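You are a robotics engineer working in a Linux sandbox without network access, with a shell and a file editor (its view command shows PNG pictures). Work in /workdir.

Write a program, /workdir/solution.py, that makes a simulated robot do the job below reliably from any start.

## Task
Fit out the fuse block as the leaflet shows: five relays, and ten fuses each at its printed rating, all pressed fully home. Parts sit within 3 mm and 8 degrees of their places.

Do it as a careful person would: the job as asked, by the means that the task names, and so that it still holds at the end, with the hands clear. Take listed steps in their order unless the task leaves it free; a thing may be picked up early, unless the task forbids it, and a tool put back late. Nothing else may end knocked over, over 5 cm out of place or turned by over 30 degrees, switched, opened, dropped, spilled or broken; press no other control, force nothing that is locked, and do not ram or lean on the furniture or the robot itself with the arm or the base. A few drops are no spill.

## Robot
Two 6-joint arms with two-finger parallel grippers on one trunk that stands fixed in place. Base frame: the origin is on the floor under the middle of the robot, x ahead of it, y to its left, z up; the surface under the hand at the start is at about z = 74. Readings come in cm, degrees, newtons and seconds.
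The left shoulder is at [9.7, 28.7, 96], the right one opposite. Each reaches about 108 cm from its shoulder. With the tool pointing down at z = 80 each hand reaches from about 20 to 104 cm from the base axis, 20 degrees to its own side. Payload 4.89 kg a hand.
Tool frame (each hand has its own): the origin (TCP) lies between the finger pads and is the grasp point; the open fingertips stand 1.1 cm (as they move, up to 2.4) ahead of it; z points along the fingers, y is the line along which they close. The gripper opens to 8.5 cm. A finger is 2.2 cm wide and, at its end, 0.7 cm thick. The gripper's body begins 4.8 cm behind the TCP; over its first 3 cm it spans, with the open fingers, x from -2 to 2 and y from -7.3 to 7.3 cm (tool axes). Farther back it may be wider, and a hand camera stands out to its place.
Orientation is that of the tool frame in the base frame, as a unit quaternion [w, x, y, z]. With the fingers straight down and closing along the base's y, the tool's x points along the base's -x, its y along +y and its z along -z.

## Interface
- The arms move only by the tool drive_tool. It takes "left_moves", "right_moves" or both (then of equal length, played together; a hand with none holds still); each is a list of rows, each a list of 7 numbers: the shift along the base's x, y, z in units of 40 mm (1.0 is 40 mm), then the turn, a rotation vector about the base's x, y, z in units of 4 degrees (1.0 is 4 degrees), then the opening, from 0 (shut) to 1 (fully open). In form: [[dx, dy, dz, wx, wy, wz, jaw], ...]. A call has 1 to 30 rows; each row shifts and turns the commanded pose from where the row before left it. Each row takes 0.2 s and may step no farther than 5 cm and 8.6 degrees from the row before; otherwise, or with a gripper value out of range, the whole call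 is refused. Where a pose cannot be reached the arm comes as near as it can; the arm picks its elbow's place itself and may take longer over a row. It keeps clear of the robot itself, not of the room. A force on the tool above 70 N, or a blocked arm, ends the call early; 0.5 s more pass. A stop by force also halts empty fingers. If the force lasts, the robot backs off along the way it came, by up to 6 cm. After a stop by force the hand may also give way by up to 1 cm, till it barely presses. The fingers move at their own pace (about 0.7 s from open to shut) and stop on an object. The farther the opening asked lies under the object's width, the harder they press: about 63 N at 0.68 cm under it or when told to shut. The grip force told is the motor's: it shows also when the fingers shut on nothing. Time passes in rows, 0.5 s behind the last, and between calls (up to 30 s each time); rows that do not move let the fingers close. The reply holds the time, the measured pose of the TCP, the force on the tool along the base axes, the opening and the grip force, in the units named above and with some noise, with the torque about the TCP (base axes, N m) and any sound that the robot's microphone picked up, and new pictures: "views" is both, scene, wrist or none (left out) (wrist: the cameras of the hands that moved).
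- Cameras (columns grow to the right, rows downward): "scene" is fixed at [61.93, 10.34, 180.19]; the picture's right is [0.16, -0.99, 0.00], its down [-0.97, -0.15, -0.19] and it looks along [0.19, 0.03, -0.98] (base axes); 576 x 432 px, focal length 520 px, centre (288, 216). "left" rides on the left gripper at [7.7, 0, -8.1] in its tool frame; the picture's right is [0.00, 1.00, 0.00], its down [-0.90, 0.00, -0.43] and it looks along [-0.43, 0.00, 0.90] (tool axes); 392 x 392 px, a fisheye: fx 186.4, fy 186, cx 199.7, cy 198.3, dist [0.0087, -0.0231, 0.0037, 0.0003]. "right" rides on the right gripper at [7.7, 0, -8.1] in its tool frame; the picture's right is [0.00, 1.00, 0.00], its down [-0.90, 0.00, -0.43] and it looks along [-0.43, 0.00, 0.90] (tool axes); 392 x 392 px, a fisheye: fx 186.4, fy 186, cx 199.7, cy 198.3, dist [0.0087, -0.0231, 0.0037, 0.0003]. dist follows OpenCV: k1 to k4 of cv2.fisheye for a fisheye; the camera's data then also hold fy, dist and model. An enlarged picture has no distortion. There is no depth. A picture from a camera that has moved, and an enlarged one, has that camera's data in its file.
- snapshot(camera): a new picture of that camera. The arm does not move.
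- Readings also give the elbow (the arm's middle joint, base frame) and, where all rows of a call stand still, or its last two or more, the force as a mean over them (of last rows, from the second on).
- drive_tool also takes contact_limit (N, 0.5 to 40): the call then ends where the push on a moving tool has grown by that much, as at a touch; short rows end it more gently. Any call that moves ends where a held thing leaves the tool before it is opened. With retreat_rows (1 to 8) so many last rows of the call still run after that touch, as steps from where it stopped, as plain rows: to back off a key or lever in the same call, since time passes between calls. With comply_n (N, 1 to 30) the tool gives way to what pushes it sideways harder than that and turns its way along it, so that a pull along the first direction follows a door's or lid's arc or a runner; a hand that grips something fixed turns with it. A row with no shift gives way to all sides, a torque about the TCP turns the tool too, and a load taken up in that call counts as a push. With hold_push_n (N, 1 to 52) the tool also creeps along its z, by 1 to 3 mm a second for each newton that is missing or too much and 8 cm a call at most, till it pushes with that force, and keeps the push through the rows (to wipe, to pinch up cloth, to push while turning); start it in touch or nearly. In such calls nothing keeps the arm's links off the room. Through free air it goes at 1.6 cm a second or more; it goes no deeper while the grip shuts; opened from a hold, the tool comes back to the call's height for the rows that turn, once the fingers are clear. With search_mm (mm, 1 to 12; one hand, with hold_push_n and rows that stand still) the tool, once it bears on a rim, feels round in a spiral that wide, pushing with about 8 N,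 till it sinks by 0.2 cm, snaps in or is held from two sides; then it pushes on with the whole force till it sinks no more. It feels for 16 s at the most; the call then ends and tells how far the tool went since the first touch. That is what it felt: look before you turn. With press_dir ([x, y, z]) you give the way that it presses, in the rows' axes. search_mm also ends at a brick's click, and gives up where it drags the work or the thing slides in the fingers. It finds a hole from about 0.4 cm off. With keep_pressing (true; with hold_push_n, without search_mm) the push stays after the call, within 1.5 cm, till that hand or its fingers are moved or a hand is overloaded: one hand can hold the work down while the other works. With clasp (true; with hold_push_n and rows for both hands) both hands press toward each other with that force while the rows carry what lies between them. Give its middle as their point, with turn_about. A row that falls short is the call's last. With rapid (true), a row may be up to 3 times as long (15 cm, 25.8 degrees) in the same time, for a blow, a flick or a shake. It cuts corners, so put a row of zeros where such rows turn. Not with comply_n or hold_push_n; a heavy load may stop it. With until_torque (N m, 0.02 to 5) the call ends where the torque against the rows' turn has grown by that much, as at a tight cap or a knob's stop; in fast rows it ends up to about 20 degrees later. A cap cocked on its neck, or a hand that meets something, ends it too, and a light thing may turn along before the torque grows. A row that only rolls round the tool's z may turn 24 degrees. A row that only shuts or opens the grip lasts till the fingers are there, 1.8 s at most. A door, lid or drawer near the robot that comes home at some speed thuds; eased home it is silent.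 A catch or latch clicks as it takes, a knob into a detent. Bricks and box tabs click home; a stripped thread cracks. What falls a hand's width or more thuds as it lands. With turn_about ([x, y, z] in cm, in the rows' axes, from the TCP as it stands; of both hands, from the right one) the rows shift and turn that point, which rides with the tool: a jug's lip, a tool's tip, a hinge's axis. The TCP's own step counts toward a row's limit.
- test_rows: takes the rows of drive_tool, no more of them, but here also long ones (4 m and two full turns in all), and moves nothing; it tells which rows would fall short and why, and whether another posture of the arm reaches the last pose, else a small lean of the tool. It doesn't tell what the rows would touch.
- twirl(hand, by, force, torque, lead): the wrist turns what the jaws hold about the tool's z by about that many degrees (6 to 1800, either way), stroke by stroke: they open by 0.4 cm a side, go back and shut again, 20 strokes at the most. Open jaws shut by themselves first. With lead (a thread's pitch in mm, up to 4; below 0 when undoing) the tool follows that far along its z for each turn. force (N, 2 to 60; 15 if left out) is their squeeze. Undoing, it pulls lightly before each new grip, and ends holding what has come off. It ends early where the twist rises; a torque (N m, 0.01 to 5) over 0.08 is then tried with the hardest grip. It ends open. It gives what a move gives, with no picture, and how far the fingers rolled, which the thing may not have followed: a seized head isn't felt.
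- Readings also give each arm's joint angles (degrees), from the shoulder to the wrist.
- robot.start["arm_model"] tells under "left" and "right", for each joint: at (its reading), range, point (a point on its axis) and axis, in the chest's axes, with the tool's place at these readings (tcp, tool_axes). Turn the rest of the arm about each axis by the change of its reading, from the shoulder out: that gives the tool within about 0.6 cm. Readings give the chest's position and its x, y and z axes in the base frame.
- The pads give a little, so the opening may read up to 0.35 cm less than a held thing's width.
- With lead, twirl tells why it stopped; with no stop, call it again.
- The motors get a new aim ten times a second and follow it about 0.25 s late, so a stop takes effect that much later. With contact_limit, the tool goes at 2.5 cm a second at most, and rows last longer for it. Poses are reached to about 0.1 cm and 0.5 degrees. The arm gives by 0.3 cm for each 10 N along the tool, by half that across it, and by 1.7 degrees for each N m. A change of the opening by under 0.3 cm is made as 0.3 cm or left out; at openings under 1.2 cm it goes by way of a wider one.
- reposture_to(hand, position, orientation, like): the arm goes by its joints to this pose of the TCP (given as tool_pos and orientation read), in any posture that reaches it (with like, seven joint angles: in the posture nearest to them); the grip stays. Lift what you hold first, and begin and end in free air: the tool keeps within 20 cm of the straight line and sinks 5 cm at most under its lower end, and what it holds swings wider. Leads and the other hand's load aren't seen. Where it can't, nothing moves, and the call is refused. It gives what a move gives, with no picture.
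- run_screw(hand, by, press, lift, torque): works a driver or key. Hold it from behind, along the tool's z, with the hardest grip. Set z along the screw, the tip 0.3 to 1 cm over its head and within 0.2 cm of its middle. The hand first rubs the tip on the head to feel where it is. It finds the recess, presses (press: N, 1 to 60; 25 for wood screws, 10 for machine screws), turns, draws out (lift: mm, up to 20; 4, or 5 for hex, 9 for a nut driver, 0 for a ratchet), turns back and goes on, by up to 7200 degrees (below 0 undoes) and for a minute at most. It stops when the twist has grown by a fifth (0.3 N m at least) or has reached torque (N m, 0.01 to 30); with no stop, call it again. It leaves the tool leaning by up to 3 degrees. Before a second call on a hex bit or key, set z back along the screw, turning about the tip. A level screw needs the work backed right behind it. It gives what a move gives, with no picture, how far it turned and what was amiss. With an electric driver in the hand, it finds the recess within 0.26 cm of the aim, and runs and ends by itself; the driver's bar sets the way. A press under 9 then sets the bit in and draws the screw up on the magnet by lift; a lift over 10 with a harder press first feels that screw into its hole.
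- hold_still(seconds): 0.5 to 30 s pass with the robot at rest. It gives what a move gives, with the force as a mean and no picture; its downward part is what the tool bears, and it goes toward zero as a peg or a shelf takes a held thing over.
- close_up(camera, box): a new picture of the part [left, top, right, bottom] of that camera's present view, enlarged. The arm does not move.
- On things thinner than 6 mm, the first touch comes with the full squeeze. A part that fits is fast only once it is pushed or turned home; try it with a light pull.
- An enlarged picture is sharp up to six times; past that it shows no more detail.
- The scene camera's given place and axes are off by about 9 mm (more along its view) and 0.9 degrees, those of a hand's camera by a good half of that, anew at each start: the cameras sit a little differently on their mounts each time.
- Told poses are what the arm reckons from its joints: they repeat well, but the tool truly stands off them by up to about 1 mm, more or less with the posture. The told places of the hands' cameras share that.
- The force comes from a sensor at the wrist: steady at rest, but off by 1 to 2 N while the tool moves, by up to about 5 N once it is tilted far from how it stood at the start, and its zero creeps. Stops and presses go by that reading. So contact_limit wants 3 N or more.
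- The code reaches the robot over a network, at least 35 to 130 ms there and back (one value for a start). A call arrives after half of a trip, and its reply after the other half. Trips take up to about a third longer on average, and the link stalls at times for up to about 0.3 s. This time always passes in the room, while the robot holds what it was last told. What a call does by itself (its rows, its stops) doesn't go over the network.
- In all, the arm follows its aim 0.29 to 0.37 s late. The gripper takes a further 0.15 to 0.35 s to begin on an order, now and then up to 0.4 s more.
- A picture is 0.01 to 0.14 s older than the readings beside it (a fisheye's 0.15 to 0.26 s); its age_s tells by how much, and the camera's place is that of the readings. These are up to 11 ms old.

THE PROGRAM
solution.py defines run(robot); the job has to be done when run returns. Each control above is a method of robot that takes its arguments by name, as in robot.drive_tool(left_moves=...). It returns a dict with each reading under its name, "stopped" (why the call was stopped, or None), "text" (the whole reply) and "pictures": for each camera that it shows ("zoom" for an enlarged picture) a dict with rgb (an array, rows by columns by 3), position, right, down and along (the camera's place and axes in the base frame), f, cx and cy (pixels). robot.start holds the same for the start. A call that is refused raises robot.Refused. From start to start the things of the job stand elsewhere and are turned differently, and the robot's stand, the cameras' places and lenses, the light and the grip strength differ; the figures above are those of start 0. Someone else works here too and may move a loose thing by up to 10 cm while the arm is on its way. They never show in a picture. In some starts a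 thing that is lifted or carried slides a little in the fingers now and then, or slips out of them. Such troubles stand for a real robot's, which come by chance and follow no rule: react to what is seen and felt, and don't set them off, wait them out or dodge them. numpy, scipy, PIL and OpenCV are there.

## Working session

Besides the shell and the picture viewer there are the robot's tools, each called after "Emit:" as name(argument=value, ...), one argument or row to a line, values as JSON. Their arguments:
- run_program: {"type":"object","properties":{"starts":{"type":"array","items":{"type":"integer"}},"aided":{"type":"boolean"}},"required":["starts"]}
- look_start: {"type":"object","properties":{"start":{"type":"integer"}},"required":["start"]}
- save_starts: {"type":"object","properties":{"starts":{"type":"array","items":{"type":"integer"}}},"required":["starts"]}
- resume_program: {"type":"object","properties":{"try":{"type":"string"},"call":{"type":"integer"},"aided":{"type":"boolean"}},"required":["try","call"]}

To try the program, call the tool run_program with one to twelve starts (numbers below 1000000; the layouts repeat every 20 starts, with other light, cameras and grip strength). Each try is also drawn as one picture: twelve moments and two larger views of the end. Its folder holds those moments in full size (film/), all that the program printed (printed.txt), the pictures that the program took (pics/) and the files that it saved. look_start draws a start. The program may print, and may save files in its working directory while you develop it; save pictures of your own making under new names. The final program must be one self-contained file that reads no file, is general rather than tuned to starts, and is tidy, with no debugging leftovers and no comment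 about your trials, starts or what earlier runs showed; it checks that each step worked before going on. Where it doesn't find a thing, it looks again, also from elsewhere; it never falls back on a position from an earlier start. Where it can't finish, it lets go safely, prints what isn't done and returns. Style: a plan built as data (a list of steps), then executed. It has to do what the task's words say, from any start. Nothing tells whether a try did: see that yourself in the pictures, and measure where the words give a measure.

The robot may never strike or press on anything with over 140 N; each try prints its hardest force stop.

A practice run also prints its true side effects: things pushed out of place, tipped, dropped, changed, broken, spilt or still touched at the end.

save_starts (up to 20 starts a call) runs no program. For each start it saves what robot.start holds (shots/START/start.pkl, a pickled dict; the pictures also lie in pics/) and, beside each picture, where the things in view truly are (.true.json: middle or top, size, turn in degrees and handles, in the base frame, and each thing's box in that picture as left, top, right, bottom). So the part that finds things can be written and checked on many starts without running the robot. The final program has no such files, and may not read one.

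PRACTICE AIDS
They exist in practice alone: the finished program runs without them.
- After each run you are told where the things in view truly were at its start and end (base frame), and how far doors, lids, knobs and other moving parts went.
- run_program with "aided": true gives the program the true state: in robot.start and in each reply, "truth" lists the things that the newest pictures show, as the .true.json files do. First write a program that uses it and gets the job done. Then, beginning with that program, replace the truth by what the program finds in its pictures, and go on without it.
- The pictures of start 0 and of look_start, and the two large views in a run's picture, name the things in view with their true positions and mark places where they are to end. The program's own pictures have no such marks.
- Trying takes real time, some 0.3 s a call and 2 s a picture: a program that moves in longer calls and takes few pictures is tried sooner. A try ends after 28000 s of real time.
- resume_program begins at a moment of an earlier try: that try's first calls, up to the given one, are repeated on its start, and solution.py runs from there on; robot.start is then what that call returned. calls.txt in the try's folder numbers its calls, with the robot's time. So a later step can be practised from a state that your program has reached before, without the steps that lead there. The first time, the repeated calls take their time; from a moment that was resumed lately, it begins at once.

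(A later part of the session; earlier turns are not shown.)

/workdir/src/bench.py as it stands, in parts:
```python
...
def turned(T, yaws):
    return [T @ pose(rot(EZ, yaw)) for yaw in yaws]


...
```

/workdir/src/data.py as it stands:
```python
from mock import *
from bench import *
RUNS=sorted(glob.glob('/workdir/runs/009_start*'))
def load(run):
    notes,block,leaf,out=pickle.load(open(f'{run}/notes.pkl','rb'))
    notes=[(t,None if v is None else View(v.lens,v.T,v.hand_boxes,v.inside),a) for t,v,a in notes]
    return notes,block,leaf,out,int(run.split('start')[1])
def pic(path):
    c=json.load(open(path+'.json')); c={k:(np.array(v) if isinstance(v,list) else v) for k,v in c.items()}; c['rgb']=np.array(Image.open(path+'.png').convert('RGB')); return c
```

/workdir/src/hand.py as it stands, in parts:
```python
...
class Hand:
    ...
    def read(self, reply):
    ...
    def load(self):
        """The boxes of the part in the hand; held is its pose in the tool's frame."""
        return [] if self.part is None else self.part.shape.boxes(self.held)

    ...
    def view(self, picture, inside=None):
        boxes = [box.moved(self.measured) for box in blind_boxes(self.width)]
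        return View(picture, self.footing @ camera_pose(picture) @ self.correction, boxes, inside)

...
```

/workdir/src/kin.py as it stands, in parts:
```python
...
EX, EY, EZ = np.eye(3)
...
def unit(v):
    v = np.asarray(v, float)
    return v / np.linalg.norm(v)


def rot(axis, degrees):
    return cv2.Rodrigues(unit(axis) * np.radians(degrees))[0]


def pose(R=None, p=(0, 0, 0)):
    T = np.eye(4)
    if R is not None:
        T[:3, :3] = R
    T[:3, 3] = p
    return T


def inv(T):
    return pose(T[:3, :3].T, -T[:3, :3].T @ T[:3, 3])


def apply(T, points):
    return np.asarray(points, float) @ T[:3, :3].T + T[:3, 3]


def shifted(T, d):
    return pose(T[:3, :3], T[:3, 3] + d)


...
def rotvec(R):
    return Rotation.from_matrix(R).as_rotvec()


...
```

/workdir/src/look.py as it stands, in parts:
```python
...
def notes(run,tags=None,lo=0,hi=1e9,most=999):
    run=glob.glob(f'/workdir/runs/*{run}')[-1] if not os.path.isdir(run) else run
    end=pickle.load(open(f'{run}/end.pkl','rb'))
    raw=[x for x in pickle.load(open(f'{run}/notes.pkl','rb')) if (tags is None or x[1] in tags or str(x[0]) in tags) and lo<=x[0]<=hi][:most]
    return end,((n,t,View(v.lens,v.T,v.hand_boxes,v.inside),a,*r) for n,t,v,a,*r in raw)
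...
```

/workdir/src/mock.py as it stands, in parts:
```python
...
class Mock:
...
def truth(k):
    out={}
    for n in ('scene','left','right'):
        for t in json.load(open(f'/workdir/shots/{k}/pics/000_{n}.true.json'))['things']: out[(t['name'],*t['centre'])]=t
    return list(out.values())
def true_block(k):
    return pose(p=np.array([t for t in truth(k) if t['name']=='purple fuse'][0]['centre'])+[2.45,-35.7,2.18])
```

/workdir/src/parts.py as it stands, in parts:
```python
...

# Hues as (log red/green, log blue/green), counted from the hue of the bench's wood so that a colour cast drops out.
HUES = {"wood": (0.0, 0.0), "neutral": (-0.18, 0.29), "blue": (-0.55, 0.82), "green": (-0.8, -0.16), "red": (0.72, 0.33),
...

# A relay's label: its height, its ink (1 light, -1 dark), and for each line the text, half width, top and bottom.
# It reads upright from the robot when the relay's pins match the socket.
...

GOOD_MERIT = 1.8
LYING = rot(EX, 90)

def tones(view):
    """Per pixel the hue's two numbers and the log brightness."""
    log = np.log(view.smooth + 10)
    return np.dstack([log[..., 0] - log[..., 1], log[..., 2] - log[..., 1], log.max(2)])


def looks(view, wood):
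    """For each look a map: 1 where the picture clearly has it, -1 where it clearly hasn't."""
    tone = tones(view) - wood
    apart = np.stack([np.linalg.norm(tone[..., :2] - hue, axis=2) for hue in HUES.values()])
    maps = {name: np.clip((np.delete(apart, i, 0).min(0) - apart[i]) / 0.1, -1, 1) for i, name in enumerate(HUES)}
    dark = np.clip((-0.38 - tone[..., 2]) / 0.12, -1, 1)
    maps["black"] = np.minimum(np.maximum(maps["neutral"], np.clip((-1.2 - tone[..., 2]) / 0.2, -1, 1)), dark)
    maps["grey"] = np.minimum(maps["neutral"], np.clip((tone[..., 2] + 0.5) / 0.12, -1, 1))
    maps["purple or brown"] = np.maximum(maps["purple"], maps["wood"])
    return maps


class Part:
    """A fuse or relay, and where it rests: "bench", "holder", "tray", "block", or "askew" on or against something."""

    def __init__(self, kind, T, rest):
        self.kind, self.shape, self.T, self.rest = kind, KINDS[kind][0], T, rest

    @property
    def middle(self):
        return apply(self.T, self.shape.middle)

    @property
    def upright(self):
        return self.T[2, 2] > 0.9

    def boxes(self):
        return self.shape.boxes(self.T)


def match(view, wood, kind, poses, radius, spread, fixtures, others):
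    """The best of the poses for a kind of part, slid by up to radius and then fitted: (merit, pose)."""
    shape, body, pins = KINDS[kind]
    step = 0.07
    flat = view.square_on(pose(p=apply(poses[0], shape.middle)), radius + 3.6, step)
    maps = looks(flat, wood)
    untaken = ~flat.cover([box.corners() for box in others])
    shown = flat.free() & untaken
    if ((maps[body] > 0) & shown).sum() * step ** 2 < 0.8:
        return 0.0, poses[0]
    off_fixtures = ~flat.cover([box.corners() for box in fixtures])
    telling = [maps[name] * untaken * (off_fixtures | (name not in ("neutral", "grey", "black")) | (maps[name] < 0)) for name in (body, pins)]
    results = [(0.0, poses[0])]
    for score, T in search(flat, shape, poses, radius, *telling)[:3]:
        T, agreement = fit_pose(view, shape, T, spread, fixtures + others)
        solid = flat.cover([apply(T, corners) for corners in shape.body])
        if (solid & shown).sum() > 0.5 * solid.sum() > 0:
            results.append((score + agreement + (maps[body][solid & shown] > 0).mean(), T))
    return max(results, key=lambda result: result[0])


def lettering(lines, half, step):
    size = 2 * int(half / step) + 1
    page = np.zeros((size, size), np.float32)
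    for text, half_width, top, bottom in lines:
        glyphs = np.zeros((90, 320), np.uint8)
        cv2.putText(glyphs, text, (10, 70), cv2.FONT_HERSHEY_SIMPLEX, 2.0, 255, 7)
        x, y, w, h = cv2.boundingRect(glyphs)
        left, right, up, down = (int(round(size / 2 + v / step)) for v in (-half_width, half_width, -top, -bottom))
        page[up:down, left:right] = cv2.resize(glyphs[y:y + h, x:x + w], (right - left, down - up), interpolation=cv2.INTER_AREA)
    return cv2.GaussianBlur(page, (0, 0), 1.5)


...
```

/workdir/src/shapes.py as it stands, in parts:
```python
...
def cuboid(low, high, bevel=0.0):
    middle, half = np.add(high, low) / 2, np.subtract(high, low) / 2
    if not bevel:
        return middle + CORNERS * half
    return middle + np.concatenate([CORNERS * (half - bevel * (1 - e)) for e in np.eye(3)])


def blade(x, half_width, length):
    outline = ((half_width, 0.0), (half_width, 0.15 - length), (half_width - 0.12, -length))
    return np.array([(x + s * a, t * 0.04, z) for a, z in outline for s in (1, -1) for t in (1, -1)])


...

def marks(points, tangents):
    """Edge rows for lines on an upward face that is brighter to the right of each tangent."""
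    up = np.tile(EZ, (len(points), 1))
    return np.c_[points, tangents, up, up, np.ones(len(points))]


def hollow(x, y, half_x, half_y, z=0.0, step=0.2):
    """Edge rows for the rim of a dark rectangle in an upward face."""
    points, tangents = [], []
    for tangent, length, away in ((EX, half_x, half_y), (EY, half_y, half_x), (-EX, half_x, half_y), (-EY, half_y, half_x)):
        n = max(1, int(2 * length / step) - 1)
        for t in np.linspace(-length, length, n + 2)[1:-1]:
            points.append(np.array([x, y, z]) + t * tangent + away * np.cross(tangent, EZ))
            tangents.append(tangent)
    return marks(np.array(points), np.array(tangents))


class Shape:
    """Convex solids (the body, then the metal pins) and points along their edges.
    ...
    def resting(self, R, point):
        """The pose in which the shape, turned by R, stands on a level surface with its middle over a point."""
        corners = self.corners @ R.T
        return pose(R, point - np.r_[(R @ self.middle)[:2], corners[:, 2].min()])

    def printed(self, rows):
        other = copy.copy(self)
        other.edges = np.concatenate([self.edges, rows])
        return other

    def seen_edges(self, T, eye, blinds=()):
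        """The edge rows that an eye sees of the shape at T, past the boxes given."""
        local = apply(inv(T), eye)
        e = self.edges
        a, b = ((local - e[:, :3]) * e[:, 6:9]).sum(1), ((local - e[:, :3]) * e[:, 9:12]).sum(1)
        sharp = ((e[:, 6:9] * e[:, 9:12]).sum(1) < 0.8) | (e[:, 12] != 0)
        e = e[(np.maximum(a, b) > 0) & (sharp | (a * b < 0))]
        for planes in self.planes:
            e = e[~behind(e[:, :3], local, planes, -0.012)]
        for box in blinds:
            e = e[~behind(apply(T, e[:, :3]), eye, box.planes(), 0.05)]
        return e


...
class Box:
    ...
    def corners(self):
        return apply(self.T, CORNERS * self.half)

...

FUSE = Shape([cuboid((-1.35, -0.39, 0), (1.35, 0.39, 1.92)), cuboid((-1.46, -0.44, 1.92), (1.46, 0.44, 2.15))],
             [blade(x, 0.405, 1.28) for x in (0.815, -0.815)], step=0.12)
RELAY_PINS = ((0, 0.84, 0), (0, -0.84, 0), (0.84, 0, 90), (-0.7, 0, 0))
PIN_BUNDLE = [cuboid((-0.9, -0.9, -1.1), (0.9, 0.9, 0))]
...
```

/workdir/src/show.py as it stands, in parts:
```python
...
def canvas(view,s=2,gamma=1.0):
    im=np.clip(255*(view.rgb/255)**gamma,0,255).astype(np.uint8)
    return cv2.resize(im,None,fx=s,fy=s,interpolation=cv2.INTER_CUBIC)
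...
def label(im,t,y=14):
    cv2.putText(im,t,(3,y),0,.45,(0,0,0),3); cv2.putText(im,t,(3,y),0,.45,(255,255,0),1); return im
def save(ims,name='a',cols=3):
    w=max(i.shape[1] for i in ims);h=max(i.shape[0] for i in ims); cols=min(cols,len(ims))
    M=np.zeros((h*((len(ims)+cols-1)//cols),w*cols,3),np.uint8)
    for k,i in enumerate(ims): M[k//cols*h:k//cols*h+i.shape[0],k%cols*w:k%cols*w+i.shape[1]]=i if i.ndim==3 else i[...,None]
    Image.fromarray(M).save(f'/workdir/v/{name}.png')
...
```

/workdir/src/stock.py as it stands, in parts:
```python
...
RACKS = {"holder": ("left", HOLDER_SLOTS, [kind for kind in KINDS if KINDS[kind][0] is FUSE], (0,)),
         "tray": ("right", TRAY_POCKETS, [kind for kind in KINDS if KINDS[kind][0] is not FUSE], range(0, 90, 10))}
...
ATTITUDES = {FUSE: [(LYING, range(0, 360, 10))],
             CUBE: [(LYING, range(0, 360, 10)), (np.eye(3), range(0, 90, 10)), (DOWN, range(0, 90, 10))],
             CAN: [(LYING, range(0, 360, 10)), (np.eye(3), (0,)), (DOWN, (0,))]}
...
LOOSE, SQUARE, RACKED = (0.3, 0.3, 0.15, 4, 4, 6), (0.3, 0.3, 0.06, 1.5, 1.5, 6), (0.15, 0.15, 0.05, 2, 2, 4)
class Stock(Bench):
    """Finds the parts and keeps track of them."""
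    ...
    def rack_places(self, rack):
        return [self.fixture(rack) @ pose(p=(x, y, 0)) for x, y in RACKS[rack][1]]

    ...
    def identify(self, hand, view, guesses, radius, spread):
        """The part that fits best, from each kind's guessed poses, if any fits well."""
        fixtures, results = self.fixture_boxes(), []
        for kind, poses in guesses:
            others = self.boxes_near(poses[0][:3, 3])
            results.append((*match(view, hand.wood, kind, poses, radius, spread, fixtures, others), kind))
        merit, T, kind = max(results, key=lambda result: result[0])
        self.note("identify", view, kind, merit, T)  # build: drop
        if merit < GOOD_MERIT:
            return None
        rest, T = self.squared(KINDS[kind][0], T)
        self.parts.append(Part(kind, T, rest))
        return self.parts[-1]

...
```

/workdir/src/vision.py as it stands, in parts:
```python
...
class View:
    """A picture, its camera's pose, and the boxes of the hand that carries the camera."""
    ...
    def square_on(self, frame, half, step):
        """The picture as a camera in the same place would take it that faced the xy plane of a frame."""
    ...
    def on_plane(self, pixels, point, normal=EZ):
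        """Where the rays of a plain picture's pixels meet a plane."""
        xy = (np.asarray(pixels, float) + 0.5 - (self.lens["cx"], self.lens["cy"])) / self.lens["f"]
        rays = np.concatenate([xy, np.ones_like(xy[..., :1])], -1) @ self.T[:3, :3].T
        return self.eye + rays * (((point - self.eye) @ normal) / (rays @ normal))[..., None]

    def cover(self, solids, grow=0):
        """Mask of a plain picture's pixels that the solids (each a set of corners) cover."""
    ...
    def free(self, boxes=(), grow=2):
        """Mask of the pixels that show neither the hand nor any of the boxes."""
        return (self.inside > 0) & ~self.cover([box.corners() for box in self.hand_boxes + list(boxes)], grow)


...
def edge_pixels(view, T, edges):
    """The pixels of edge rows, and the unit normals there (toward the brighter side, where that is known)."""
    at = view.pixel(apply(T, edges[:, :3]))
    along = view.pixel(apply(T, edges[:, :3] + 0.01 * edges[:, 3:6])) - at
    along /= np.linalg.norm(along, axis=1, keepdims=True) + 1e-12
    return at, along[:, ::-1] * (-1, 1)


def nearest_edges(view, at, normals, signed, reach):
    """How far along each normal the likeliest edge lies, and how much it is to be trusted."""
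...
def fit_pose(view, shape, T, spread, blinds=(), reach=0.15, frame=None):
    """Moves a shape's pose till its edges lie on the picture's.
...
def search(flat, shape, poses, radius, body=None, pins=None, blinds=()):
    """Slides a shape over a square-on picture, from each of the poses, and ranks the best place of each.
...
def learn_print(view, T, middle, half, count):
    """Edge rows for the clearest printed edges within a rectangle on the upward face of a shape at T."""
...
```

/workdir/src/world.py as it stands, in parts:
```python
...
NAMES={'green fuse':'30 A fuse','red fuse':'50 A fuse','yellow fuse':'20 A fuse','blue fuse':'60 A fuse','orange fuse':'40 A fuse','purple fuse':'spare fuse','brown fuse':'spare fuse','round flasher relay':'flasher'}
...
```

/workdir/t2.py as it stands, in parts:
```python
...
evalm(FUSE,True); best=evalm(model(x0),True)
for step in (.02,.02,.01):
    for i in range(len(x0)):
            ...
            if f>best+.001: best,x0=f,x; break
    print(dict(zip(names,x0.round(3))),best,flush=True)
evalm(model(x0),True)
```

```bash
cd /workdir/src; sed -i 's/^x0=.*/x0=np.array([1.40,.39,.08,1.45,.445,1.94,2.15,.03,.81,.405,1.27,1.14,.105,2.19])/; s/for step in (.02,.02,.01)/for step in (.015,.01,.01,.005)/; s/print(dict(zip(names,x0.round(3)))/print(dict(zip(names,x0.round(3).tolist()))/' ../t2.py; timeout 570 python ../t2.py
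```

```text
69
[ 0.709  0.083  0.597 -0.048  0.068] [0.127 0.13  0.125 0.078 0.108]
[ 0.744  0.018  0.627 -0.004  0.019] [0.102 0.07  0.1   0.045 0.06 ]
{'bx': 1.4, 'by': 0.39, 'bb': 0.08, 'cx': 1.45, 'cy': 0.445, 'c0': 1.94, 'c1': 2.135, 'cb': 0.03, 'px': 0.81, 'pw': 0.405, 'pl': 1.27, 'sx': 1.14, 'sh': 0.105, 'sz': 2.205} 0.6192980979256583
{'bx': 1.4, 'by': 0.39, 'bb': 0.08, 'cx': 1.45, 'cy': 0.445, 'c0': 1.94, 'c1': 2.135, 'cb': 0.03, 'px': 0.81, 'pw': 0.405, 'pl': 1.27, 'sx': 1.14, 'sh': 0.105, 'sz': 2.205} 0.6192980979256583
{'bx': 1.4, 'by': 0.39, 'bb': 0.08, 'cx': 1.45, 'cy': 0.445, 'c0': 1.94, 'c1': 2.135, 'cb': 0.03, 'px': 0.81, 'pw': 0.405, 'pl': 1.27, 'sx': 1.14, 'sh': 0.105, 'sz': 2.205} 0.6192980979256583
{'bx': 1.4, 'by': 0.39, 'bb': 0.08, 'cx': 1.45, 'cy': 0.44, 'c0': 1.94, 'c1': 2.135, 'cb': 0.03, 'px': 0.81, 'pw': 0.405, 'pl': 1.27, 'sx': 1.14, 'sh': 0.105, 'sz': 2.205} 0.6245601960897887
[0.751 0.    0.647 0.004 0.003] [0.095 0.074 0.094 0.047 0.064]
```

```bash
cd /workdir/src; python - <<'EOF'
s=open('shapes.py').read()
old=s[s.index("FUSE = Shape("):s.index("RELAY_PINS =")]
new='''TEST_POINTS = [hollow(x, 0, 0.105, 0.105, 2.19, 0.06, contrast=0) for x in (1.14, -1.14)]
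FUSE = Shape([cuboid((-1.4, -0.39, 0), (1.4, 0.39, 2.05), 0.08), cuboid((-1.45, -0.44, 1.94), (1.45, 0.44, 2.14))],
             [blade(x, 0.405, 1.27) for x in (0.81, -0.81)], TEST_POINTS, step=0.12)
'''
s=s.replace(old,new)
s=s.replace('''def marks(points, tangents):
    """Edge rows for lines on an upward face that is brighter to the right of each tangent."""
    up = np.tile(EZ, (len(points), 1))
    return np.c_[points, tangents, up, up, np.ones(len(points))]


def hollow(x, y, half_x, half_y, z=0.0, step=0.2):
    """Edge rows for the rim of a dark rectangle in an upward face."""''','''def marks(points, tangents, contrast=1):
    """Edge rows for lines on an upward face; with contrast, it is brighter to the right of each tangent."""
    up = np.tile(EZ, (len(points), 1))
    return np.c_[points, tangents, up, 0 * up, np.full(len(points), contrast)]


def hollow(x, y, half_x, half_y, z=0.0, step=0.2, contrast=1):
    """Edge rows for the rim of a rectangle in an upward face; with contrast, of a dark one."""''')
s=s.replace("return marks(np.array(points), np.array(tangents))","return marks(np.array(points), np.array(tangents), contrast)")
s=s.replace("sharp = ((e[:, 6:9] * e[:, 9:12]).sum(1) < 0.8) | (e[:, 12] != 0)","sharp = (e[:, 6:9] * e[:, 9:12]).sum(1) < 0.8")
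open('shapes.py','w').write(s)
s=open('vision.py').read()
s+='''

def traced(view, shape, T):
    """The shape with just the edges that a picture shows of it at T, each set where the picture has it, and its print."""
    edges = shape.seen_edges(T, view.eye, view.hand_boxes)
    at, normals = edge_pixels(view, T, edges)
    offset, trust = nearest_edges(view, at, normals, edges[:, 12] != 0, 3.0)
    points = apply(T, edges[:, :3])
    depth = (points - view.eye) @ view.T[:3, 2]
    edges[:, :3] = apply(inv(T), points + (normals * (offset * depth / view.lens["f"])[:, None]) @ view.T[:3, :2].T)
    edges[:, 9:12] = -edges[:, 6:9]
    edges[:, 6:9] = unit(apply(inv(T), view.eye))
    edges[:, 9:12] = 0
    copied, top = copy.copy(shape), shape.corners.max(0)
    copied.planes, copied.edges = [], edges[trust > 0.5]
    if unit(apply(inv(T), view.eye) - top * EZ)[2] > 0.3:
        copied = copied.printed(learn_print(view, T, top * EZ, np.minimum(top[:2], 1.0), 80))
    return copied
'''
s=s.replace("    edges[:, 9:12] = -edges[:, 6:9]\n    edges[:, 6:9] = unit(apply(inv(T), view.eye))\n    edges[:, 9:12] = 0\n","    edges[:, 6:12] = np.r_[unit(apply(inv(T), view.eye)), 0, 0, 0]\n")
open('vision.py','w').write(s)
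EOF
cat > ../t2.py <<'EOF'
import sys; sys.path.insert(0,'/workdir/src')
from look import *
pairs=pickle.load(open('/workdir/v/pairs.pkl','rb'))
def follow(view,shape,held):
    middle=apply(held,shape.middle); sight=unit((middle-view.eye)*(1,0,1))
    kept,agreement=fit_pose(view,shape,held,(0.03,0.02,0.03,0.2,0.5,0.2),reach=0.05)
    flat=view.square_on(pose(view.T[:3,:3]*(1,-1,-1),middle),4.2,0.03)
    guesses=[pose(rot(EY,a),middle+d*sight)@pose(p=-middle)@held for a in range(-30,31,6) for d in (-.5,0,.5,1,1.5)]
    res=[]
    for _,T in search(flat,shape,guesses,2.2)[:4]:
        T=shifted(T,(middle-apply(T,shape.middle))[1]*EY)
        for reach in (.12,.05): T,ag=fit_pose(view,shape,T,(0.4,0.02,0.4,0.2,6,0.2),reach=reach)
        res.append((ag,T))
    better,slid=max(res,key=lambda r:r[0])
    return agreement,kept,better,slid
R=[];t0=time.time()
for i,p in enumerate(pairs):
    va,vb=(View(q['lens'],p['a']['T'],q['boxes']) for q in (p['a'],p['b'])); shape=KINDS[p['kind']][0]
    H,ag0=fit_pose(va,shape,p['held'],(0.04,0.06,0.07,1,0.7,1),reach=0.1)
    tr=traced(va,shape,H)
    ag,kept,bt,slid=follow(vb,tr,H)
    m=shape.middle; d=apply(slid,m)-apply(H,m); r=np.degrees(rotvec(slid[:3,:3]@H[:3,:3].T))[1]; dk=apply(kept,m)-apply(H,m)
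    R.append((ag0,ag,bt,*d,r))
    if ag<.6 or bt>ag+.06 or np.abs(d).max()>.1 or i in(73,79,80,84,95,98,109,111): print(i,p['kind'],len(tr.edges),f'{ag0:.2f} kept {ag:.2f}',dk.round(2),f'free {bt:.2f}',d.round(2),round(r,1))
R=np.array(R); print(np.percentile(R,[5,25,50,75,95],axis=0),time.time()-t0)
EOF
timeout 570 python ../t2.py
```

```text
39 20 A fuse 231 0.64 kept 0.86 [-0.    0.    0.01] free 0.73 [0.21 0.   0.4 ] 13.2
73 grey relay 229 0.79 kept 0.74 [-0.06  0.   -0.  ] free 0.86 [-0.16 -0.01  0.09] -0.1
79 black relay 184 0.64 kept 0.31 [ 0.   -0.    0.01] free 0.89 [0.   0.   0.52] -0.4
80 black relay 198 0.62 kept 0.33 [0.   0.   0.01] free 0.91 [ 0.  -0.   0.1] -0.2
84 30 A fuse 163 0.61 kept 0.78 [ 0.03 -0.    0.04] free 0.88 [0.03 0.   0.13] 2.2
95 black relay 114 0.77 kept 0.35 [ 0.   -0.02 -0.01] free 0.83 [ 0.14 -0.03  0.8 ] -3.5
98 blue relay 158 0.83 kept 0.59 [ 0.   -0.    0.03] free 0.93 [-0.07  0.    0.22] -1.6
101 30 A fuse 139 0.85 kept 0.97 [-0.  0.  0.] free 0.98 [-0.1  -0.    0.03] -2.4
109 blue relay 225 0.87 kept 0.29 [-0.01 -0.   -0.03] free 0.93 [ 0.   -0.    0.14] 0.0
111 grey relay 222 0.84 kept 0.14 [ 0.    0.02 -0.  ] free 0.43 [ 0.41 -0.01  0.97] -26.1
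113 black relay 93 0.98 kept 0.69 [-0.  0.  0.] free 0.70 [ 0.32 -0.02 -0.33] -0.5
[[ 0.494  0.691  0.741 -0.031 -0.005 -0.021 -1.619]
 [ 0.665  0.829  0.848 -0.007 -0.001 -0.006 -0.12 ]
 [ 0.745  0.889  0.891 -0.     0.     0.    -0.017]
 [ 0.853  0.927  0.928  0.005  0.001  0.01   0.047]
 [ 0.98   0.96   0.961  0.035  0.003  0.113  0.511]] 92.38877415657043
```

```bash
cd /workdir/runs; grep -h "  press" 011_*/log.txt | awk '{print $NF}' | sort | uniq -c | sort -rn | head -4; for k in 103 104 105; do echo == $k; grep -E -B2 -A3 "STOPPED|HEARD|didn't close|met something|no clear" 011_start$k/log.txt | grep -v -E "^--" | cut -c1-170 | head -60; done
```

```text
     72 snap
      1 46.2]
      1 35.9]
== 103
 327 TRANSFER grey relay bench>block left w2.8 o4.10 lean 30>30 at [3.4, -5.2, 0.0]
 333  grip 2.8 2.81 F[-2.2, 1.4, 1.6]
 337    STOPPED stopped in row 10 (left hand): the held thing left the tool; the commanded pose is now the measured one
 337 TROUBLE the left hand was stopped on its way (stopped in row 10 (left hand): the held thing left the tool; the commanded pose is now the measured one)
 346 identify grey relay 3.32 [-8.9, -12.6, -2.9]
 349 identify grey relay 1.64 [-2.8, -29.5, -1.9]
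 923 TRANSFER 40 A fuse askew>bench right w3.43 o4.73 lean 5>12 at [-19.4, 14.2, -3.9]
 928  grip 3.43 2.24 F[0.0, 0.0, 1.8]
 928 TROUBLE the fingers didn't close on the 40 A fuse
 938 identify 40 A fuse 3.43 [1.9, 18.7, -3.9]
 941 identify 30 A fuse 2.96 [2.5, 30.5, -2.2]
 941 identify spare fuse 2.26 [-2.5, 22.7, -2.2]
1102 TRANSFER 60 A fuse bench>bench left w3.43 o4.73 lean 35>35 at [-18.9, 13.6, -3.9]
1106  grip 3.43 2.19 F[1.2, -1.4, 0.5]
1106 TROUBLE the fingers didn't close on the 60 A fuse
1114 identify 60 A fuse 3.29 [17.7, 15.8, -3.8]
1117 identify spare fuse 2.31 [-2.5, 22.7, -2.2]
1117 identify spare fuse 2.42 [-2.4, 35.6, -2.2]
1181 TRANSFER 60 A fuse bench>bench left w3.43 o4.73 lean 35>35 at [-18.9, 13.6, -3.9]
1186  grip 3.43 2.16 F[0.8, -0.8, 0.2]
1186 TROUBLE the fingers didn't close on the 60 A fuse
1194 identify 60 A fuse 3.49 [17.3, 15.3, -3.9]
1197 identify spare fuse 2.33 [-2.5, 22.7, -2.2]
1197 identify spare fuse 2.38 [-2.4, 35.6, -2.2]
1261 TRANSFER 60 A fuse bench>bench left w3.43 o4.73 lean 35>35 at [-18.9, 13.6, -3.9]
1267  grip 3.43 2.19 F[1.3, -1.5, 0.4]
1267 TROUBLE the fingers didn't close on the 60 A fuse
1275 identify 60 A fuse 3.56 [17.0, 14.7, -3.8]
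1278 identify spare fuse 2.29 [-2.4, 22.7, -2.2]
1278 identify spare fuse 2.42 [-2.4, 35.7, -2.2]
1342 TRANSFER 60 A fuse bench>bench left w3.43 o4.73 lean 35>35 at [-18.9, 13.6, -3.9]
1346  grip 3.43 2.16 F[1.2, -1.1, 0.4]
1346 TROUBLE the fingers didn't close on the 60 A fuse
1354 identify 60 A fuse 3.57 [16.8, 14.1, -3.9]
1357 identify spare fuse 2.21 [-2.5, 22.7, -2.2]
1357 identify spare fuse 2.36 [-2.5, 35.7, -2.2]
1421 TRANSFER 60 A fuse bench>bench left w3.43 o4.73 lean 35>35 at [-18.9, 13.6, -3.9]
1425  grip 3.43 2.19 F[1.2, -1.1, 0.3]
1425 TROUBLE the fingers didn't close on the 60 A fuse
1433 identify 60 A fuse 3.55 [16.4, 13.6, -3.9]
1436 identify spare fuse 2.37 [-2.4, 22.7, -2.2]
1436 identify spare fuse 2.46 [-2.4, 35.6, -2.2]
1500 TRANSFER 60 A fuse bench>bench left w3.43 o4.73 lean 35>35 at [-18.9, 13.6, -3.9]
1506  grip 3.43 2.16 F[1.5, -0.6, 2.6]
1506 TROUBLE the fingers didn't close on the 60 A fuse
1514 identify 60 A fuse 3.61 [16.0, 13.0, -3.9]
1517 identify spare fuse 2.27 [-2.5, 22.7, -2.2]
1517 identify spare fuse 2.43 [-2.4, 35.6, -2.2]
1581 TRANSFER 60 A fuse bench>bench left w3.43 o4.33 lean 35>35 at [-18.9, 13.6, -3.9]
1587  grip 3.43 2.16 F[0.7, -0.4, 0.7]
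1587 TROUBLE the fingers didn't close on the 60 A fuse
1595 identify 60 A fuse 3.68 [15.7, 12.5, -3.9]
1598 identify spare fuse 2.41 [-2.4, 35.6, -2.2]
1598 identify spare fuse 2.36 [-2.5, 22.7, -2.2]
1669 TRANSFER 60 A fuse bench>bench left w3.43 o3.98 lean 35>35 at [-19.4, 7.0, -3.9]
1674  grip 3.43 2.16 F[0.6, -1.1, 1.2]
1674 TROUBLE the fingers didn't close on the 60 A fuse
1683 identify 60 A fuse 3.70 [15.2, 11.9, -3.9]
1686 identify spare fuse 2.34 [-2.4, 22.7, -2.2]
1686 identify spare fuse 2.45 [-2.4, 35.6, -2.2]
== 104
 287 TRANSFER flasher bench>tray right w2.92 o4.22 lean 50>40 at [2.5, -29.2, -2.7]
 293  grip 2.92 2.92 F[3.5, -1.2, 0.0]
 299    STOPPED stopped in row 2 (right hand): the force on the tool passed its limit at 70 N (the readings are from after the stop); the commanded pose is 
 299 TROUBLE the flasher slipped out of the fingers
 300    STOPPED stopped in row 3 (right hand): the held thing left the tool; the commanded pose is now the measured one
 306 identify black relay 3.51 [19.2, -33.0, -3.0]
 309 identify flasher 2.76 [2.6, -29.1, -1.6]
 309 identify grey relay 1.64 [-2.8, -28.8, -1.9]
 475 TRANSFER blue relay askew>bench right w2.8 o4.10 lean 60>27 at [-14.7, -34.8, -3.0]
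 480  grip 2.8 3.67 F[-2.2, -1.6, 2.5]
 480 TROUBLE the fingers didn't close on the blue relay
 488 identify blue relay 3.43 [0.1, -40.0, -3.0]
 491 identify black relay 3.54 [19.2, -33.0, -3.0]
 494 identify flasher 1.63 [-2.9, -28.8, -1.6]
 828 TRANSFER 50 A fuse bench>holder left w2.92 o4.22 lean 50>40 at [2.5, 22.7, -2.7]
 831  grip 2.92 2.92 F[0.1, 1.4, 4.0]
 834    STOPPED stopped in row 20 (left hand): the held thing left the tool; the commanded pose is now the measured one
 834 TROUBLE the left hand was stopped on its way (stopped in row 20 (left hand): the held thing left the tool; the commanded pose is now the measured one)
 841 identify 50 A fuse 2.96 [-0.1, 18.7, -3.8]
 844 identify 40 A fuse 3.22 [8.4, 11.8, -3.9]
1197 TRANSFER 50 A fuse bench>holder left w2.92 o4.22 lean 55>35 at [-2.5, 25.3, -2.7]
1201  grip 2.92 2.92 F[-0.1, 1.0, -0.2]
1204    STOPPED stopped in row 30 (left hand): the held thing left the tool; the commanded pose is now the measured one
1204 TROUBLE the left hand was stopped on its way (stopped in row 30 (left hand): the held thing left the tool; the commanded pose is now the measured one)
1211 identify 40 A fuse 3.29 [5.5, 45.1, -3.9]
1214 identify 50 A fuse 2.06 [-2.4, 25.3, -2.2]
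1273  lower block (0, 0) h=0.34 F[0.3, 0.4, 0.3] 
1276   press h=-0.02 F[-3.0, 2.8, 14.5] snap
1279 TROUBLE there is no clear way
1286 identify 40 A fuse 3.34 [5.5, 45.1, -3.9]
1286 TROUBLE there is no clear way
1293 identify 40 A fuse 3.36 [5.4, 45.1, -3.9]
1296 identify 40 A fuse 3.30 [5.4, 45.1, -3.9]
1299 identify spare fuse 2.10 [-2.5, 35.7, -2.2]
1305 identify 40 A fuse 3.36 [5.4, 45.1, -3.9]
1311 identify 40 A fuse 3.34 [5.4, 45.1, -3.9]
1311 TROUBLE there is no clear way
1318 identify 40 A fuse 3.35 [5.4, 45.1, -3.9]
1318 TROUBLE there is no clear way
1325 identify 40 A fuse 3.31 [5.4, 45.1, -3.9]
1325 TROUBLE there is no clear way
1332 identify 40 A fuse 3.34 [5.4, 45.1, -3.9]
1332 TROUBLE there is no clear way
1339 identify 40 A fuse 3.34 [5.5, 45.1, -4.0]
1342 identify 40 A fuse 3.27 [5.4, 45.1, -3.9]
1345 identify spare fuse 1.75 [-2.4, 22.7, -2.2]
== 105
 254 TRANSFER flasher bench>bench right w2.92 o4.22 lean 55>35 at [-15.0, -27.7, -2.9]
 260  grip 2.92 1.2 F[6.9, -18.0, 24.5]
 260 TROUBLE the fingers didn't close on the flasher
 267  relook grey relay 3.57 d=[-0.01, -0.02, -0.03] 0.4
 267 TRANSFER grey relay bench>bench right w2.8 o4.10 lean 40>50 at [-19.0, -14.0, -3.3]
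 273  grip 2.8 2.8 F[1.6, -0.7, 1.6]
1017 TRANSFER 20 A fuse askew>bench left w2.92 o4.22 lean 15>18 at [-14.1, 27.6, -3.9]
1023  grip 2.92 2.8 F[-0.1, -0.1, -0.9]
1027    STOPPED stopped in row 1 (left hand): the held thing left the tool; the commanded pose is now the measured one
1029 TROUBLE the 20 A fuse slipped out of the fingers
1036 identify 20 A fuse 3.43 [-14.1, 27.7, -4.0]
1039  relook 20 A fuse 3.69 d=[-0.01, 0.05, -0.1] 2.1
```

```bash
cd /workdir/src; sed -n '/ 287 TRANSFER/,/ 306 /p' ../runs/011_start104/log.txt | cut -c1-330; sed -n 293,301p ../runs/011_start104/calls.txt;  python look.py 011_start104 relook,gripped,load,309 285 309
```

```text
 287 TRANSFER flasher bench>tray right w2.92 o4.22 lean 50>40 at [2.5, -29.2, -2.7]
 293  grip 2.92 2.92 F[3.5, -1.2, 0.0]
 299    STOPPED stopped in row 2 (right hand): the force on the tool passed its limit at 70 N (the readings are from after the stop); the commanded pose is 
 299 TROUBLE the flasher slipped out of the fingers
 300    STOPPED stopped in row 3 (right hand): the held thing left the tool; the commanded pose is now the measured one
 306 identify black relay 3.51 [19.2, -33.0, -3.0]
293 541.6 s drive_tool
294 541.6 s close_up
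295 543.1 s drive_tool
296 549.3 s drive_tool
297 550.5 s drive_tool
298 551.6 s drive_tool
299 552.7 s drive_tool
300 553.6 s drive_tool
301 556.8 s drive_tool
```

View /workdir/v/a.png

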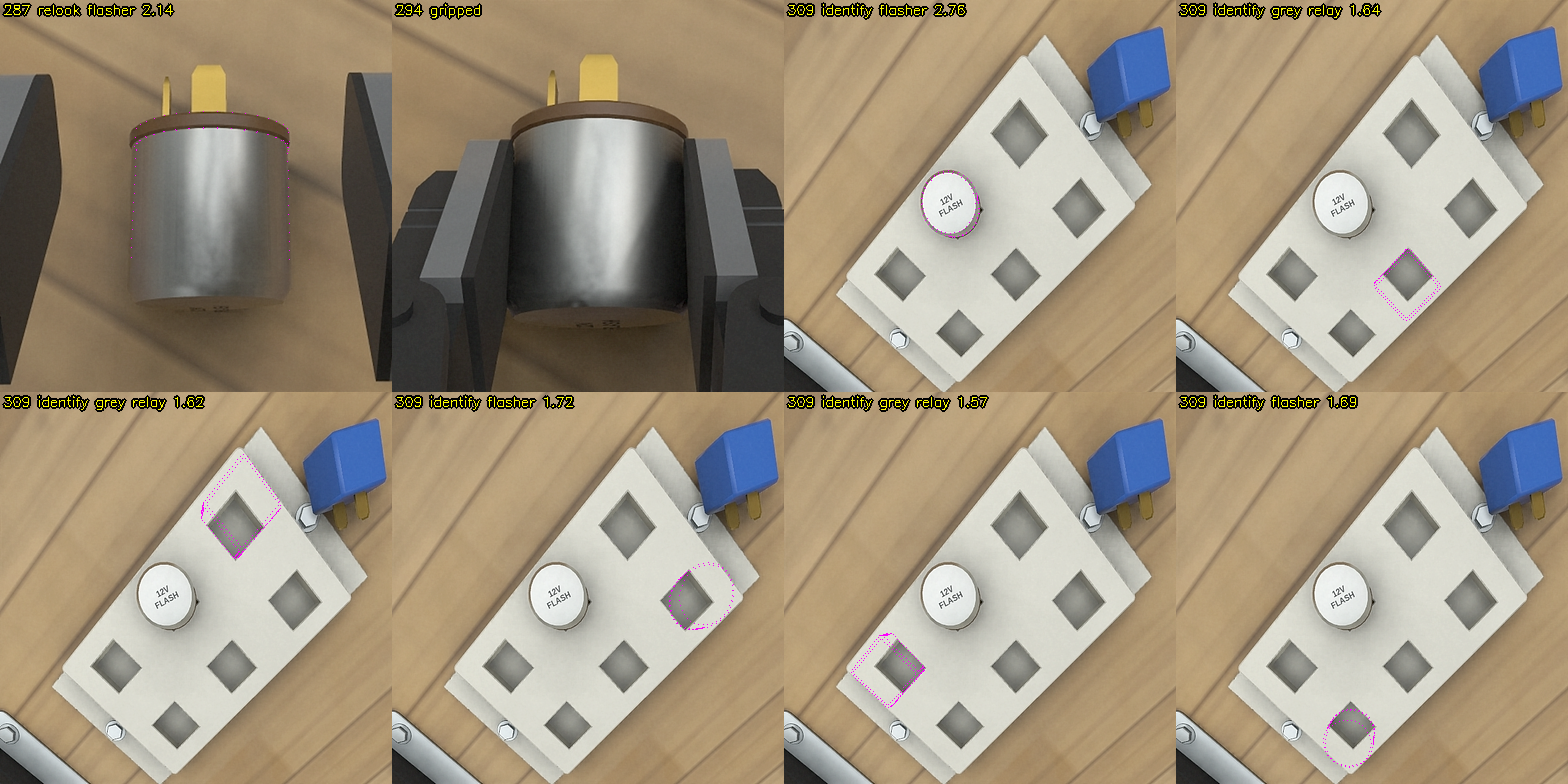

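```bash
cd /workdir/src
python - <<'EOF'
import json,glob,numpy as np,sys
sys.path.insert(0,'/workdir/src')
from world import *
P=[];names=set()
for k in range(20):
    b=true_block(k)[:3,3]; seen=[]
    for t in truth(k):
        names.add(t['name'])
        p=np.array(t['centre'])-b
        if any(np.linalg.norm(p-s)<.5 for s in seen): continue
        seen.append(p)
        if t['tilt']>20:
            P.append(p)
            if abs(t['tilt']-89)>3.5 or t['foot_top_z'][0]>74.1: print(k,t['name'],p.round(1),t['yaw'],t['tilt'],t['foot_top_z'])
P=np.array(P); print(names,P.min(0),P.max(0),len(P))
H=np.histogram2d(P[:,0],P[:,1],[np.arange(-30,31,6),np.arange(-54,55,6)])[0].astype(int); print(H)
EOF
```

```text
0 orange fuse [-0.2 16.5 -3.7] 90.0 96 [74.0, 75.4]
2 grey relay [ -0.8 -16.5  -2.7] -90.0 93 [74.0, 77.4]
3 orange fuse [ 2.5 19.1 -3.8] -99.0 85 [73.8, 75.4]
5 yellow fuse [ 3.8 18.3 -3.9] -89.0 79 [73.7, 75.2]
5 blue fuse [-6.2 19.  -3.9] -103.0 80 [73.7, 75.2]
6 yellow fuse [ 0.1 17.  -3.8] 90.0 94 [74.0, 75.3]
7 grey relay [  1.5 -20.   -2.7] 89.0 90 [74.3, 77.1]
8 yellow fuse [-0.9 17.7 -3.8] 103.0 83 [73.9, 75.3]
9 grey relay [ -0.4 -16.6  -2.7] -98.0 90 [74.3, 77.1]
10 grey relay [  0.5 -17.6  -2.8] -90.0 94 [74.0, 77.2]
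11 yellow fuse [-2.2 40.7 -3.9] 116.0 79 [73.7, 75.2]
13 yellow fuse [ 2.2 16.4 -3.7] 90.0 88 [74.2, 75.2]
16 grey relay [ -3.1 -17.9  -2.9] -90.0 83 [73.9, 77.2]
18 orange fuse [ 1.5 19.  -3.8] -90.0 95 [74.0, 75.3]
19 yellow fuse [ 0.1 40.7 -3.9] 139.0 80 [73.7, 75.2]
{'green fuse', 'red fuse', 'orange fuse', 'round flasher relay', 'grey relay', 'purple fuse', 'black relay', 'yellow fuse', 'blue relay', 'blue fuse'} [-23.55 -45.8   -3.98] [21.15 46.7  -2.58] 189
[[0 0 0 0 0 0 0 0 0 0 0 0 0 0 0 0 0 0]
 [0 0 0 2 0 2 1 0 0 0 0 4 1 0 0 1 0 0]
 [0 0 0 5 3 4 2 1 0 1 0 0 2 5 3 0 0 0]
 [0 0 0 2 6 5 0 0 0 0 0 1 3 2 3 4 0 0]
 [0 1 2 0 0 2 3 0 0 0 0 2 0 0 0 1 0 0]
 [0 1 0 0 0 6 2 0 0 0 0 2 5 0 0 2 3 0]
 [0 0 2 2 4 5 3 0 0 1 1 7 9 3 4 6 3 0]
 [0 0 0 2 1 3 0 0 0 0 1 0 5 8 8 5 0 0]
 [0 0 0 1 1 0 0 0 0 0 0 1 2 3 2 1 0 0]
 [0 0 0 0 0 0 0 0 0 0 0 0 0 0 0 0 0 0]]
```

```bash
cd /workdir/src; python - <<'EOF'
s=open('parts.py').read()
a=s.index("# Hues as"); b=s.index("# A relay's label")
s=s[:a]+'''# A hue is (log red/green, log blue/green), counted from the hue of the bench's wood so that a colour cast drops out.
# For each colour: its direction from the neutral hue, how far that may be off (degrees), and its least saturation.
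NEUTRAL = (-0.2, 0.33)
COLOURS = {"blue": (125, 30, 0.22), "purple": (63, 20, 0.17), "red": (0, 20, 0.25), "brown": (-35, 13, 0.2),
           "orange": (-47, 17, 0.5), "yellow": (-81, 17, 0.45), "green": (-143, 30, 0.22)}

# Each kind's shape, the look of its body and of its pins.
KINDS = {"20 A fuse": (FUSE, "yellow", "neutral"), "30 A fuse": (FUSE, "green", "neutral"), "40 A fuse": (FUSE, "orange", "neutral"),
         "50 A fuse": (FUSE, "red", "neutral"), "60 A fuse": (FUSE, "blue", "neutral"), "70 A fuse": (FUSE, "brown", "neutral"),
         "100 A fuse": (FUSE, "purple", "neutral"), "black relay": (CUBE, "black", "brass"), "blue relay": (CUBE, "blue", "brass"),
         "grey relay": (CUBE, "grey", "brass"), "flasher": (CAN, "neutral", "brass")}

'''+s[b:]
s=s.replace("GOOD_MERIT = 1.8\n","MAP_STEP = 0.07\n")
a=s.index("def looks("); b=s.index("class Part")
s=s[:a]+'''def looks(view, wood):
    """For each look a map: 1 where the picture clearly has it, -1 where it clearly hasn't."""
    red, blue, light = (tones(view) - wood).transpose(2, 0, 1).astype(np.float32)
    saturation, angle = cv2.cartToPolar(red - NEUTRAL[0], blue - NEUTRAL[1], angleInDegrees=True)
    maps = {name: np.minimum((wide - np.abs((angle - direction + 180) % 360 - 180)) / 5, (saturation - least) / 0.06)
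            for name, (direction, wide, least) in COLOURS.items()}
    maps["brown"] = np.minimum(maps["brown"], np.minimum(0.48 - saturation, 0.08 - light) / 0.06)
    maps["colour"] = np.max([maps[name] for name in COLOURS if name != "brown"], axis=0)
    maps["brass"] = cv2.dilate(maps["yellow"], np.ones((7, 7), np.uint8))
    maps["wood"] = (0.16 - np.hypot(red, blue - 0.02)) / 0.06
    maps["neutral"] = (0.18 - saturation) / 0.06
    maps["black"] = np.minimum(np.maximum(maps["neutral"], (-1.2 - light) / 0.2), (-0.38 - light) / 0.12)
    maps["grey"] = np.minimum(maps["neutral"], (light + 0.5) / 0.12)
    return {name: np.clip(value, -1, 1) for name, value in maps.items()}


'''+s[b:]
a=s.index("def match("); b=s.index("def lettering")
s=s[:a]+'''def match(view, wood, kind, poses, radius, spread, fixtures, others):
    """The best of the poses for a kind of part, slid by up to radius and then fitted: (merit, pose)."""
    shape, body, pins = KINDS[kind]
    flat = view.square_on(pose(p=apply(poses[0], shape.middle)), radius + 3.6, MAP_STEP)
    maps = looks(flat, wood)
    untaken = ~flat.cover([box.corners() for box in others])
    shown = flat.free() & untaken
    if ((maps[body] > 0) & shown).sum() * MAP_STEP ** 2 < 0.6:
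        return 0.0, poses[0]
    off_fixtures = ~flat.cover([box.corners() for box in fixtures])
    telling = [maps[name] * untaken * (off_fixtures | (name not in ("neutral", "grey", "black")) | (maps[name] < 0)) for name in (body, pins)]
    results = [(0.0, poses[0])]
    for score, T in search(flat, shape, poses, radius, *telling)[:3 + len(poses) // 100]:
        T, agreement = fit_pose(view, shape, T, spread, fixtures + others)
        solid = flat.cover([apply(T, corners) for corners in shape.body])
        if (solid & shown).sum() > 0.4 * solid.sum() > 0:
            results.append((score + 1.5 * agreement + 0.5 * (maps[body][solid & shown] > 0).mean(), T))
    return max(results, key=lambda result: result[0])


'''+s[b:]
open('parts.py','w').write(s)
EOF
cat > ../t.py <<'EOF'
import sys; sys.path.insert(0,'/workdir/src')
from look import *
from world import NAMES
NAMES.update({'purple fuse':'100 A fuse','brown fuse':'70 A fuse'})
for k in range(100,106):
    end,ns=notes(f'011_start{k}',['identify'],hi=150)
    b=Stock(Mock(k%20)); b.block=end['block']; b.leaflet=end['leaflet']
    for sd,h in b.hands.items(): h.wood=end['hands'][sd][1]
    b.note=lambda t,v,*a: LOG.append(a)
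    ns=list(ns); cnt=collections.Counter(x[0] for x in ns); done=set()
    for n,t,v,a,tr,parts,side,tool in ns:
        if n in done: continue
        done.add(n); hand=b.hands[side]; LOG=[]; t0=time.time(); b.parts=[]
        if cnt[n]>1:
            rack='holder' if side=='left' else 'tray'; _,_,kinds,yaws=RACKS[rack]
            for place in sorted(b.rack_places(rack), key=lambda place: np.linalg.norm(place[:3, 3] - v.eye)):
                b.identify(hand, v, [(kind, turned(place, yaws)) for kind in kinds], 0.35, RACKED)
        else:
            under=np.r_[v.on_plane(np.array([196,196]),np.array([0,0,b.top+.6]))[:2],b.top]
            b.identify(hand,v,[(kind, [shape.resting(rot(EZ, yaw) @ R, under) for R, yaws in ATTITUDES[shape] for yaw in yaws]) for kind, (shape, _, _) in KINDS.items() if kind not in('70 A fuse','100 A fuse')],1.8,LOOSE)
        out=[]
        for kind,merit,T in LOG:
            if merit==0: continue
            m=apply(T,KINDS[kind][0].middle); d=[np.linalg.norm(np.array(x['centre'])-m) for x in tr] or [9]; x=tr[int(np.argmin(d))] if tr else None
            ok=min(d)<.5 and NAMES.get(x['name'],x['name'])==kind and abs(np.degrees(np.arccos(min(1,T[2,2])))-x['tilt'])<12
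            out.append(f"{kind[:5]}{merit:.1f}"+('' if ok else '?' if min(d)>1.5 else f'!({x["name"]} {min(d):.1f} {x["tilt"]} vs {np.degrees(np.arccos(min(1,T[2,2]))):.0f})'))
        print(n,*out,end=' | ')
    print()
EOF
sed -i 's/if merit < GOOD_MERIT/if merit < 2.0/' stock.py; timeout 570 python ../t.py
```

```text
51 50 A 3.4 50 A 0.9? 60 A 3.1 20 A 3.2 50 A 3.1 70 A 0.9? 100 A2.7? 40 A 2.6 70 A 2.5 | 57 30 A 3.6 | 60 20 A 3.5 | 63 30 A 3.8 | 66 60 A 3.7 | 76 black2.9 grey 1.3? flash1.3? flash1.3? blue 3.3 flash1.2? | 82 black4.0 | 85 flash2.8 | 91 grey 3.9 | 101 50 A 3.4 50 A 1.0? 60 A 3.2 20 A 3.2 70 A 1.0? 50 A 3.1 100 A2.7? 70 A 2.5 40 A 2.4 | 142 flash1.6? | 145 grey 1.3? | 
52 30 A 3.3 50 A 3.3 60 A 3.2 30 A 3.2 70 A 1.0? 100 A1.0? 50 A 3.0 70 A 2.5 100 A2.8? | 58 40 A 3.7 | 61 40 A 3.3 | 64 20 A 3.6 | 67 20 A 3.5 | 70 60 A 3.8 | 80 grey 1.3? black3.0 flash1.3? flash1.3? flash1.3? flash1.3? | 86 blue 4.1 | 89 flash3.0 | 95 grey 4.0 | 101 black4.0 | 
51 50 A 0.9? 60 A 3.2 50 A 3.3 30 A 3.1 70 A 0.8? 40 A 2.5 100 A0.9? 70 A 2.5 100 A2.8? 50 A 0.7? | 57 50 A 3.8 | 60 40 A 3.5 | 63 20 A 3.6 | 66 30 A 3.7 | 69 60 A 3.5 | 72 20 A 3.7 | 82 black3.0 black3.0 grey 1.3? grey 1.3? flash1.3? flash1.3? | 88 flash2.9 | 91 grey 1.7? | 94 blue 4.1 | 107 60 A 3.0 30 A 3.2 50 A 0.8? 50 A 3.3 40 A 2.5 70 A 0.9? 100 A1.0? 70 A 2.5 50 A 0.9? 100 A2.8? | 
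51 30 A 3.4 20 A 0.9? 30 A 0.9? 30 A 3.4 70 A 0.9? 20 A 3.0 50 A 3.1 70 A 2.6 40 A 0.9? 100 A2.7? 40 A 2.5 | 57 20 A 3.5 | 60 40 A 2.0!(orange fuse 1.3 85 vs 90) | 63 60 A 3.4 | 66 60 A 3.5 | 69 50 A 3.8 | 79 grey 1.2? black2.9 flash1.2? flash1.2? flash1.3? flash1.3? | 85 flash2.9 | 88 black4.0 | 94 grey 3.9 | 97 blue 4.1 | 107 30 A 3.5 20 A 0.9? 30 A 0.9? 30 A 3.3 70 A 0.9? 20 A 3.3 50 A 3.0 70 A 2.6 40 A 0.9? 100 A2.7? 40 A 2.6 | 
51 30 A 0.9? 30 A 3.0 30 A 2.9 60 A 3.1 100 A0.9? 70 A 1.0? 100 A2.7? 70 A 2.2 | 57 50 A 3.7 | 60 40 A 3.4 | 63 20 A 3.3 | 66 50 A 3.6 | 69 20 A 2.3 | 75 40 A 3.3 | 78 60 A 3.7 | 85 flash1.3? grey 1.3? flash1.3? flash1.3? flash1.4? grey 1.3? | 91 black4.0 | 94 grey 2.2!(round flasher relay 0.9 91 vs 1) | 97 blue 2.9 | 103 grey 4.1 | 106 black4.1 | 115 40 A 3.5 | 119 30 A 3.0 60 A 2.9 30 A 1.0? 30 A 3.1 100 A1.0? 70 A 0.9? 100 A2.6? 70 A 2.1 | 125 40 A 3.3 | 131 40 A 3.3 | 142 40 A 3.2 | 
51 50 A 3.4 30 A 3.4 20 A 3.2 70 A 0.9? 100 A2.8? 70 A 2.5 20 A 0.9? | 57 50 A 3.9 | 60 40 A 2.9 | 63 60 A 3.5 | 66 30 A 3.6 | 69 black1.9? | 72 grey 2.0? | 75 black1.6? | 78 black1.8? | 81 black2.0? | 84 40 A 3.5 | 87 20 A 3.6 | 90 60 A 3.5 | 96 grey 1.7? | 99 grey 1.9? | 102 grey 1.8? | 109 grey 1.3? grey 1.3? flash1.3? flash1.3? flash1.4? flash1.3? | 115 black4.1 | 118 black1.4? | 121 flash2.7 | 124 grey 1.5? | 130 black1.7? | 133 black4.0 | 136 grey 4.1 | 142 blue 4.1 | 
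```

```bash
cd /workdir/src; cat > ../t2.py <<'EOF'
import sys; sys.path.insert(0,'/workdir/src')
from look import *
ims=[]
for k,n in ((102,91),(103,60),(104,94),(104,69),(105,60),(104,97),(104,51),(102,51)):
    end,ns=notes(f'011_start{k}',[str(n)],most=1); x=next(ns); v=x[2]
    im=canvas(v,1,.8); m=looks(v,end['hands'][x[6]][1])
    if n==51: im[m['orange']>0]=(255,0,255); im[m['brown']>0]=(0,255,255)
    ims.append(label(im,f'{k} {n}'))
save(ims,cols=4)
EOF
python ../t2.py
```

```text
(no output)
```

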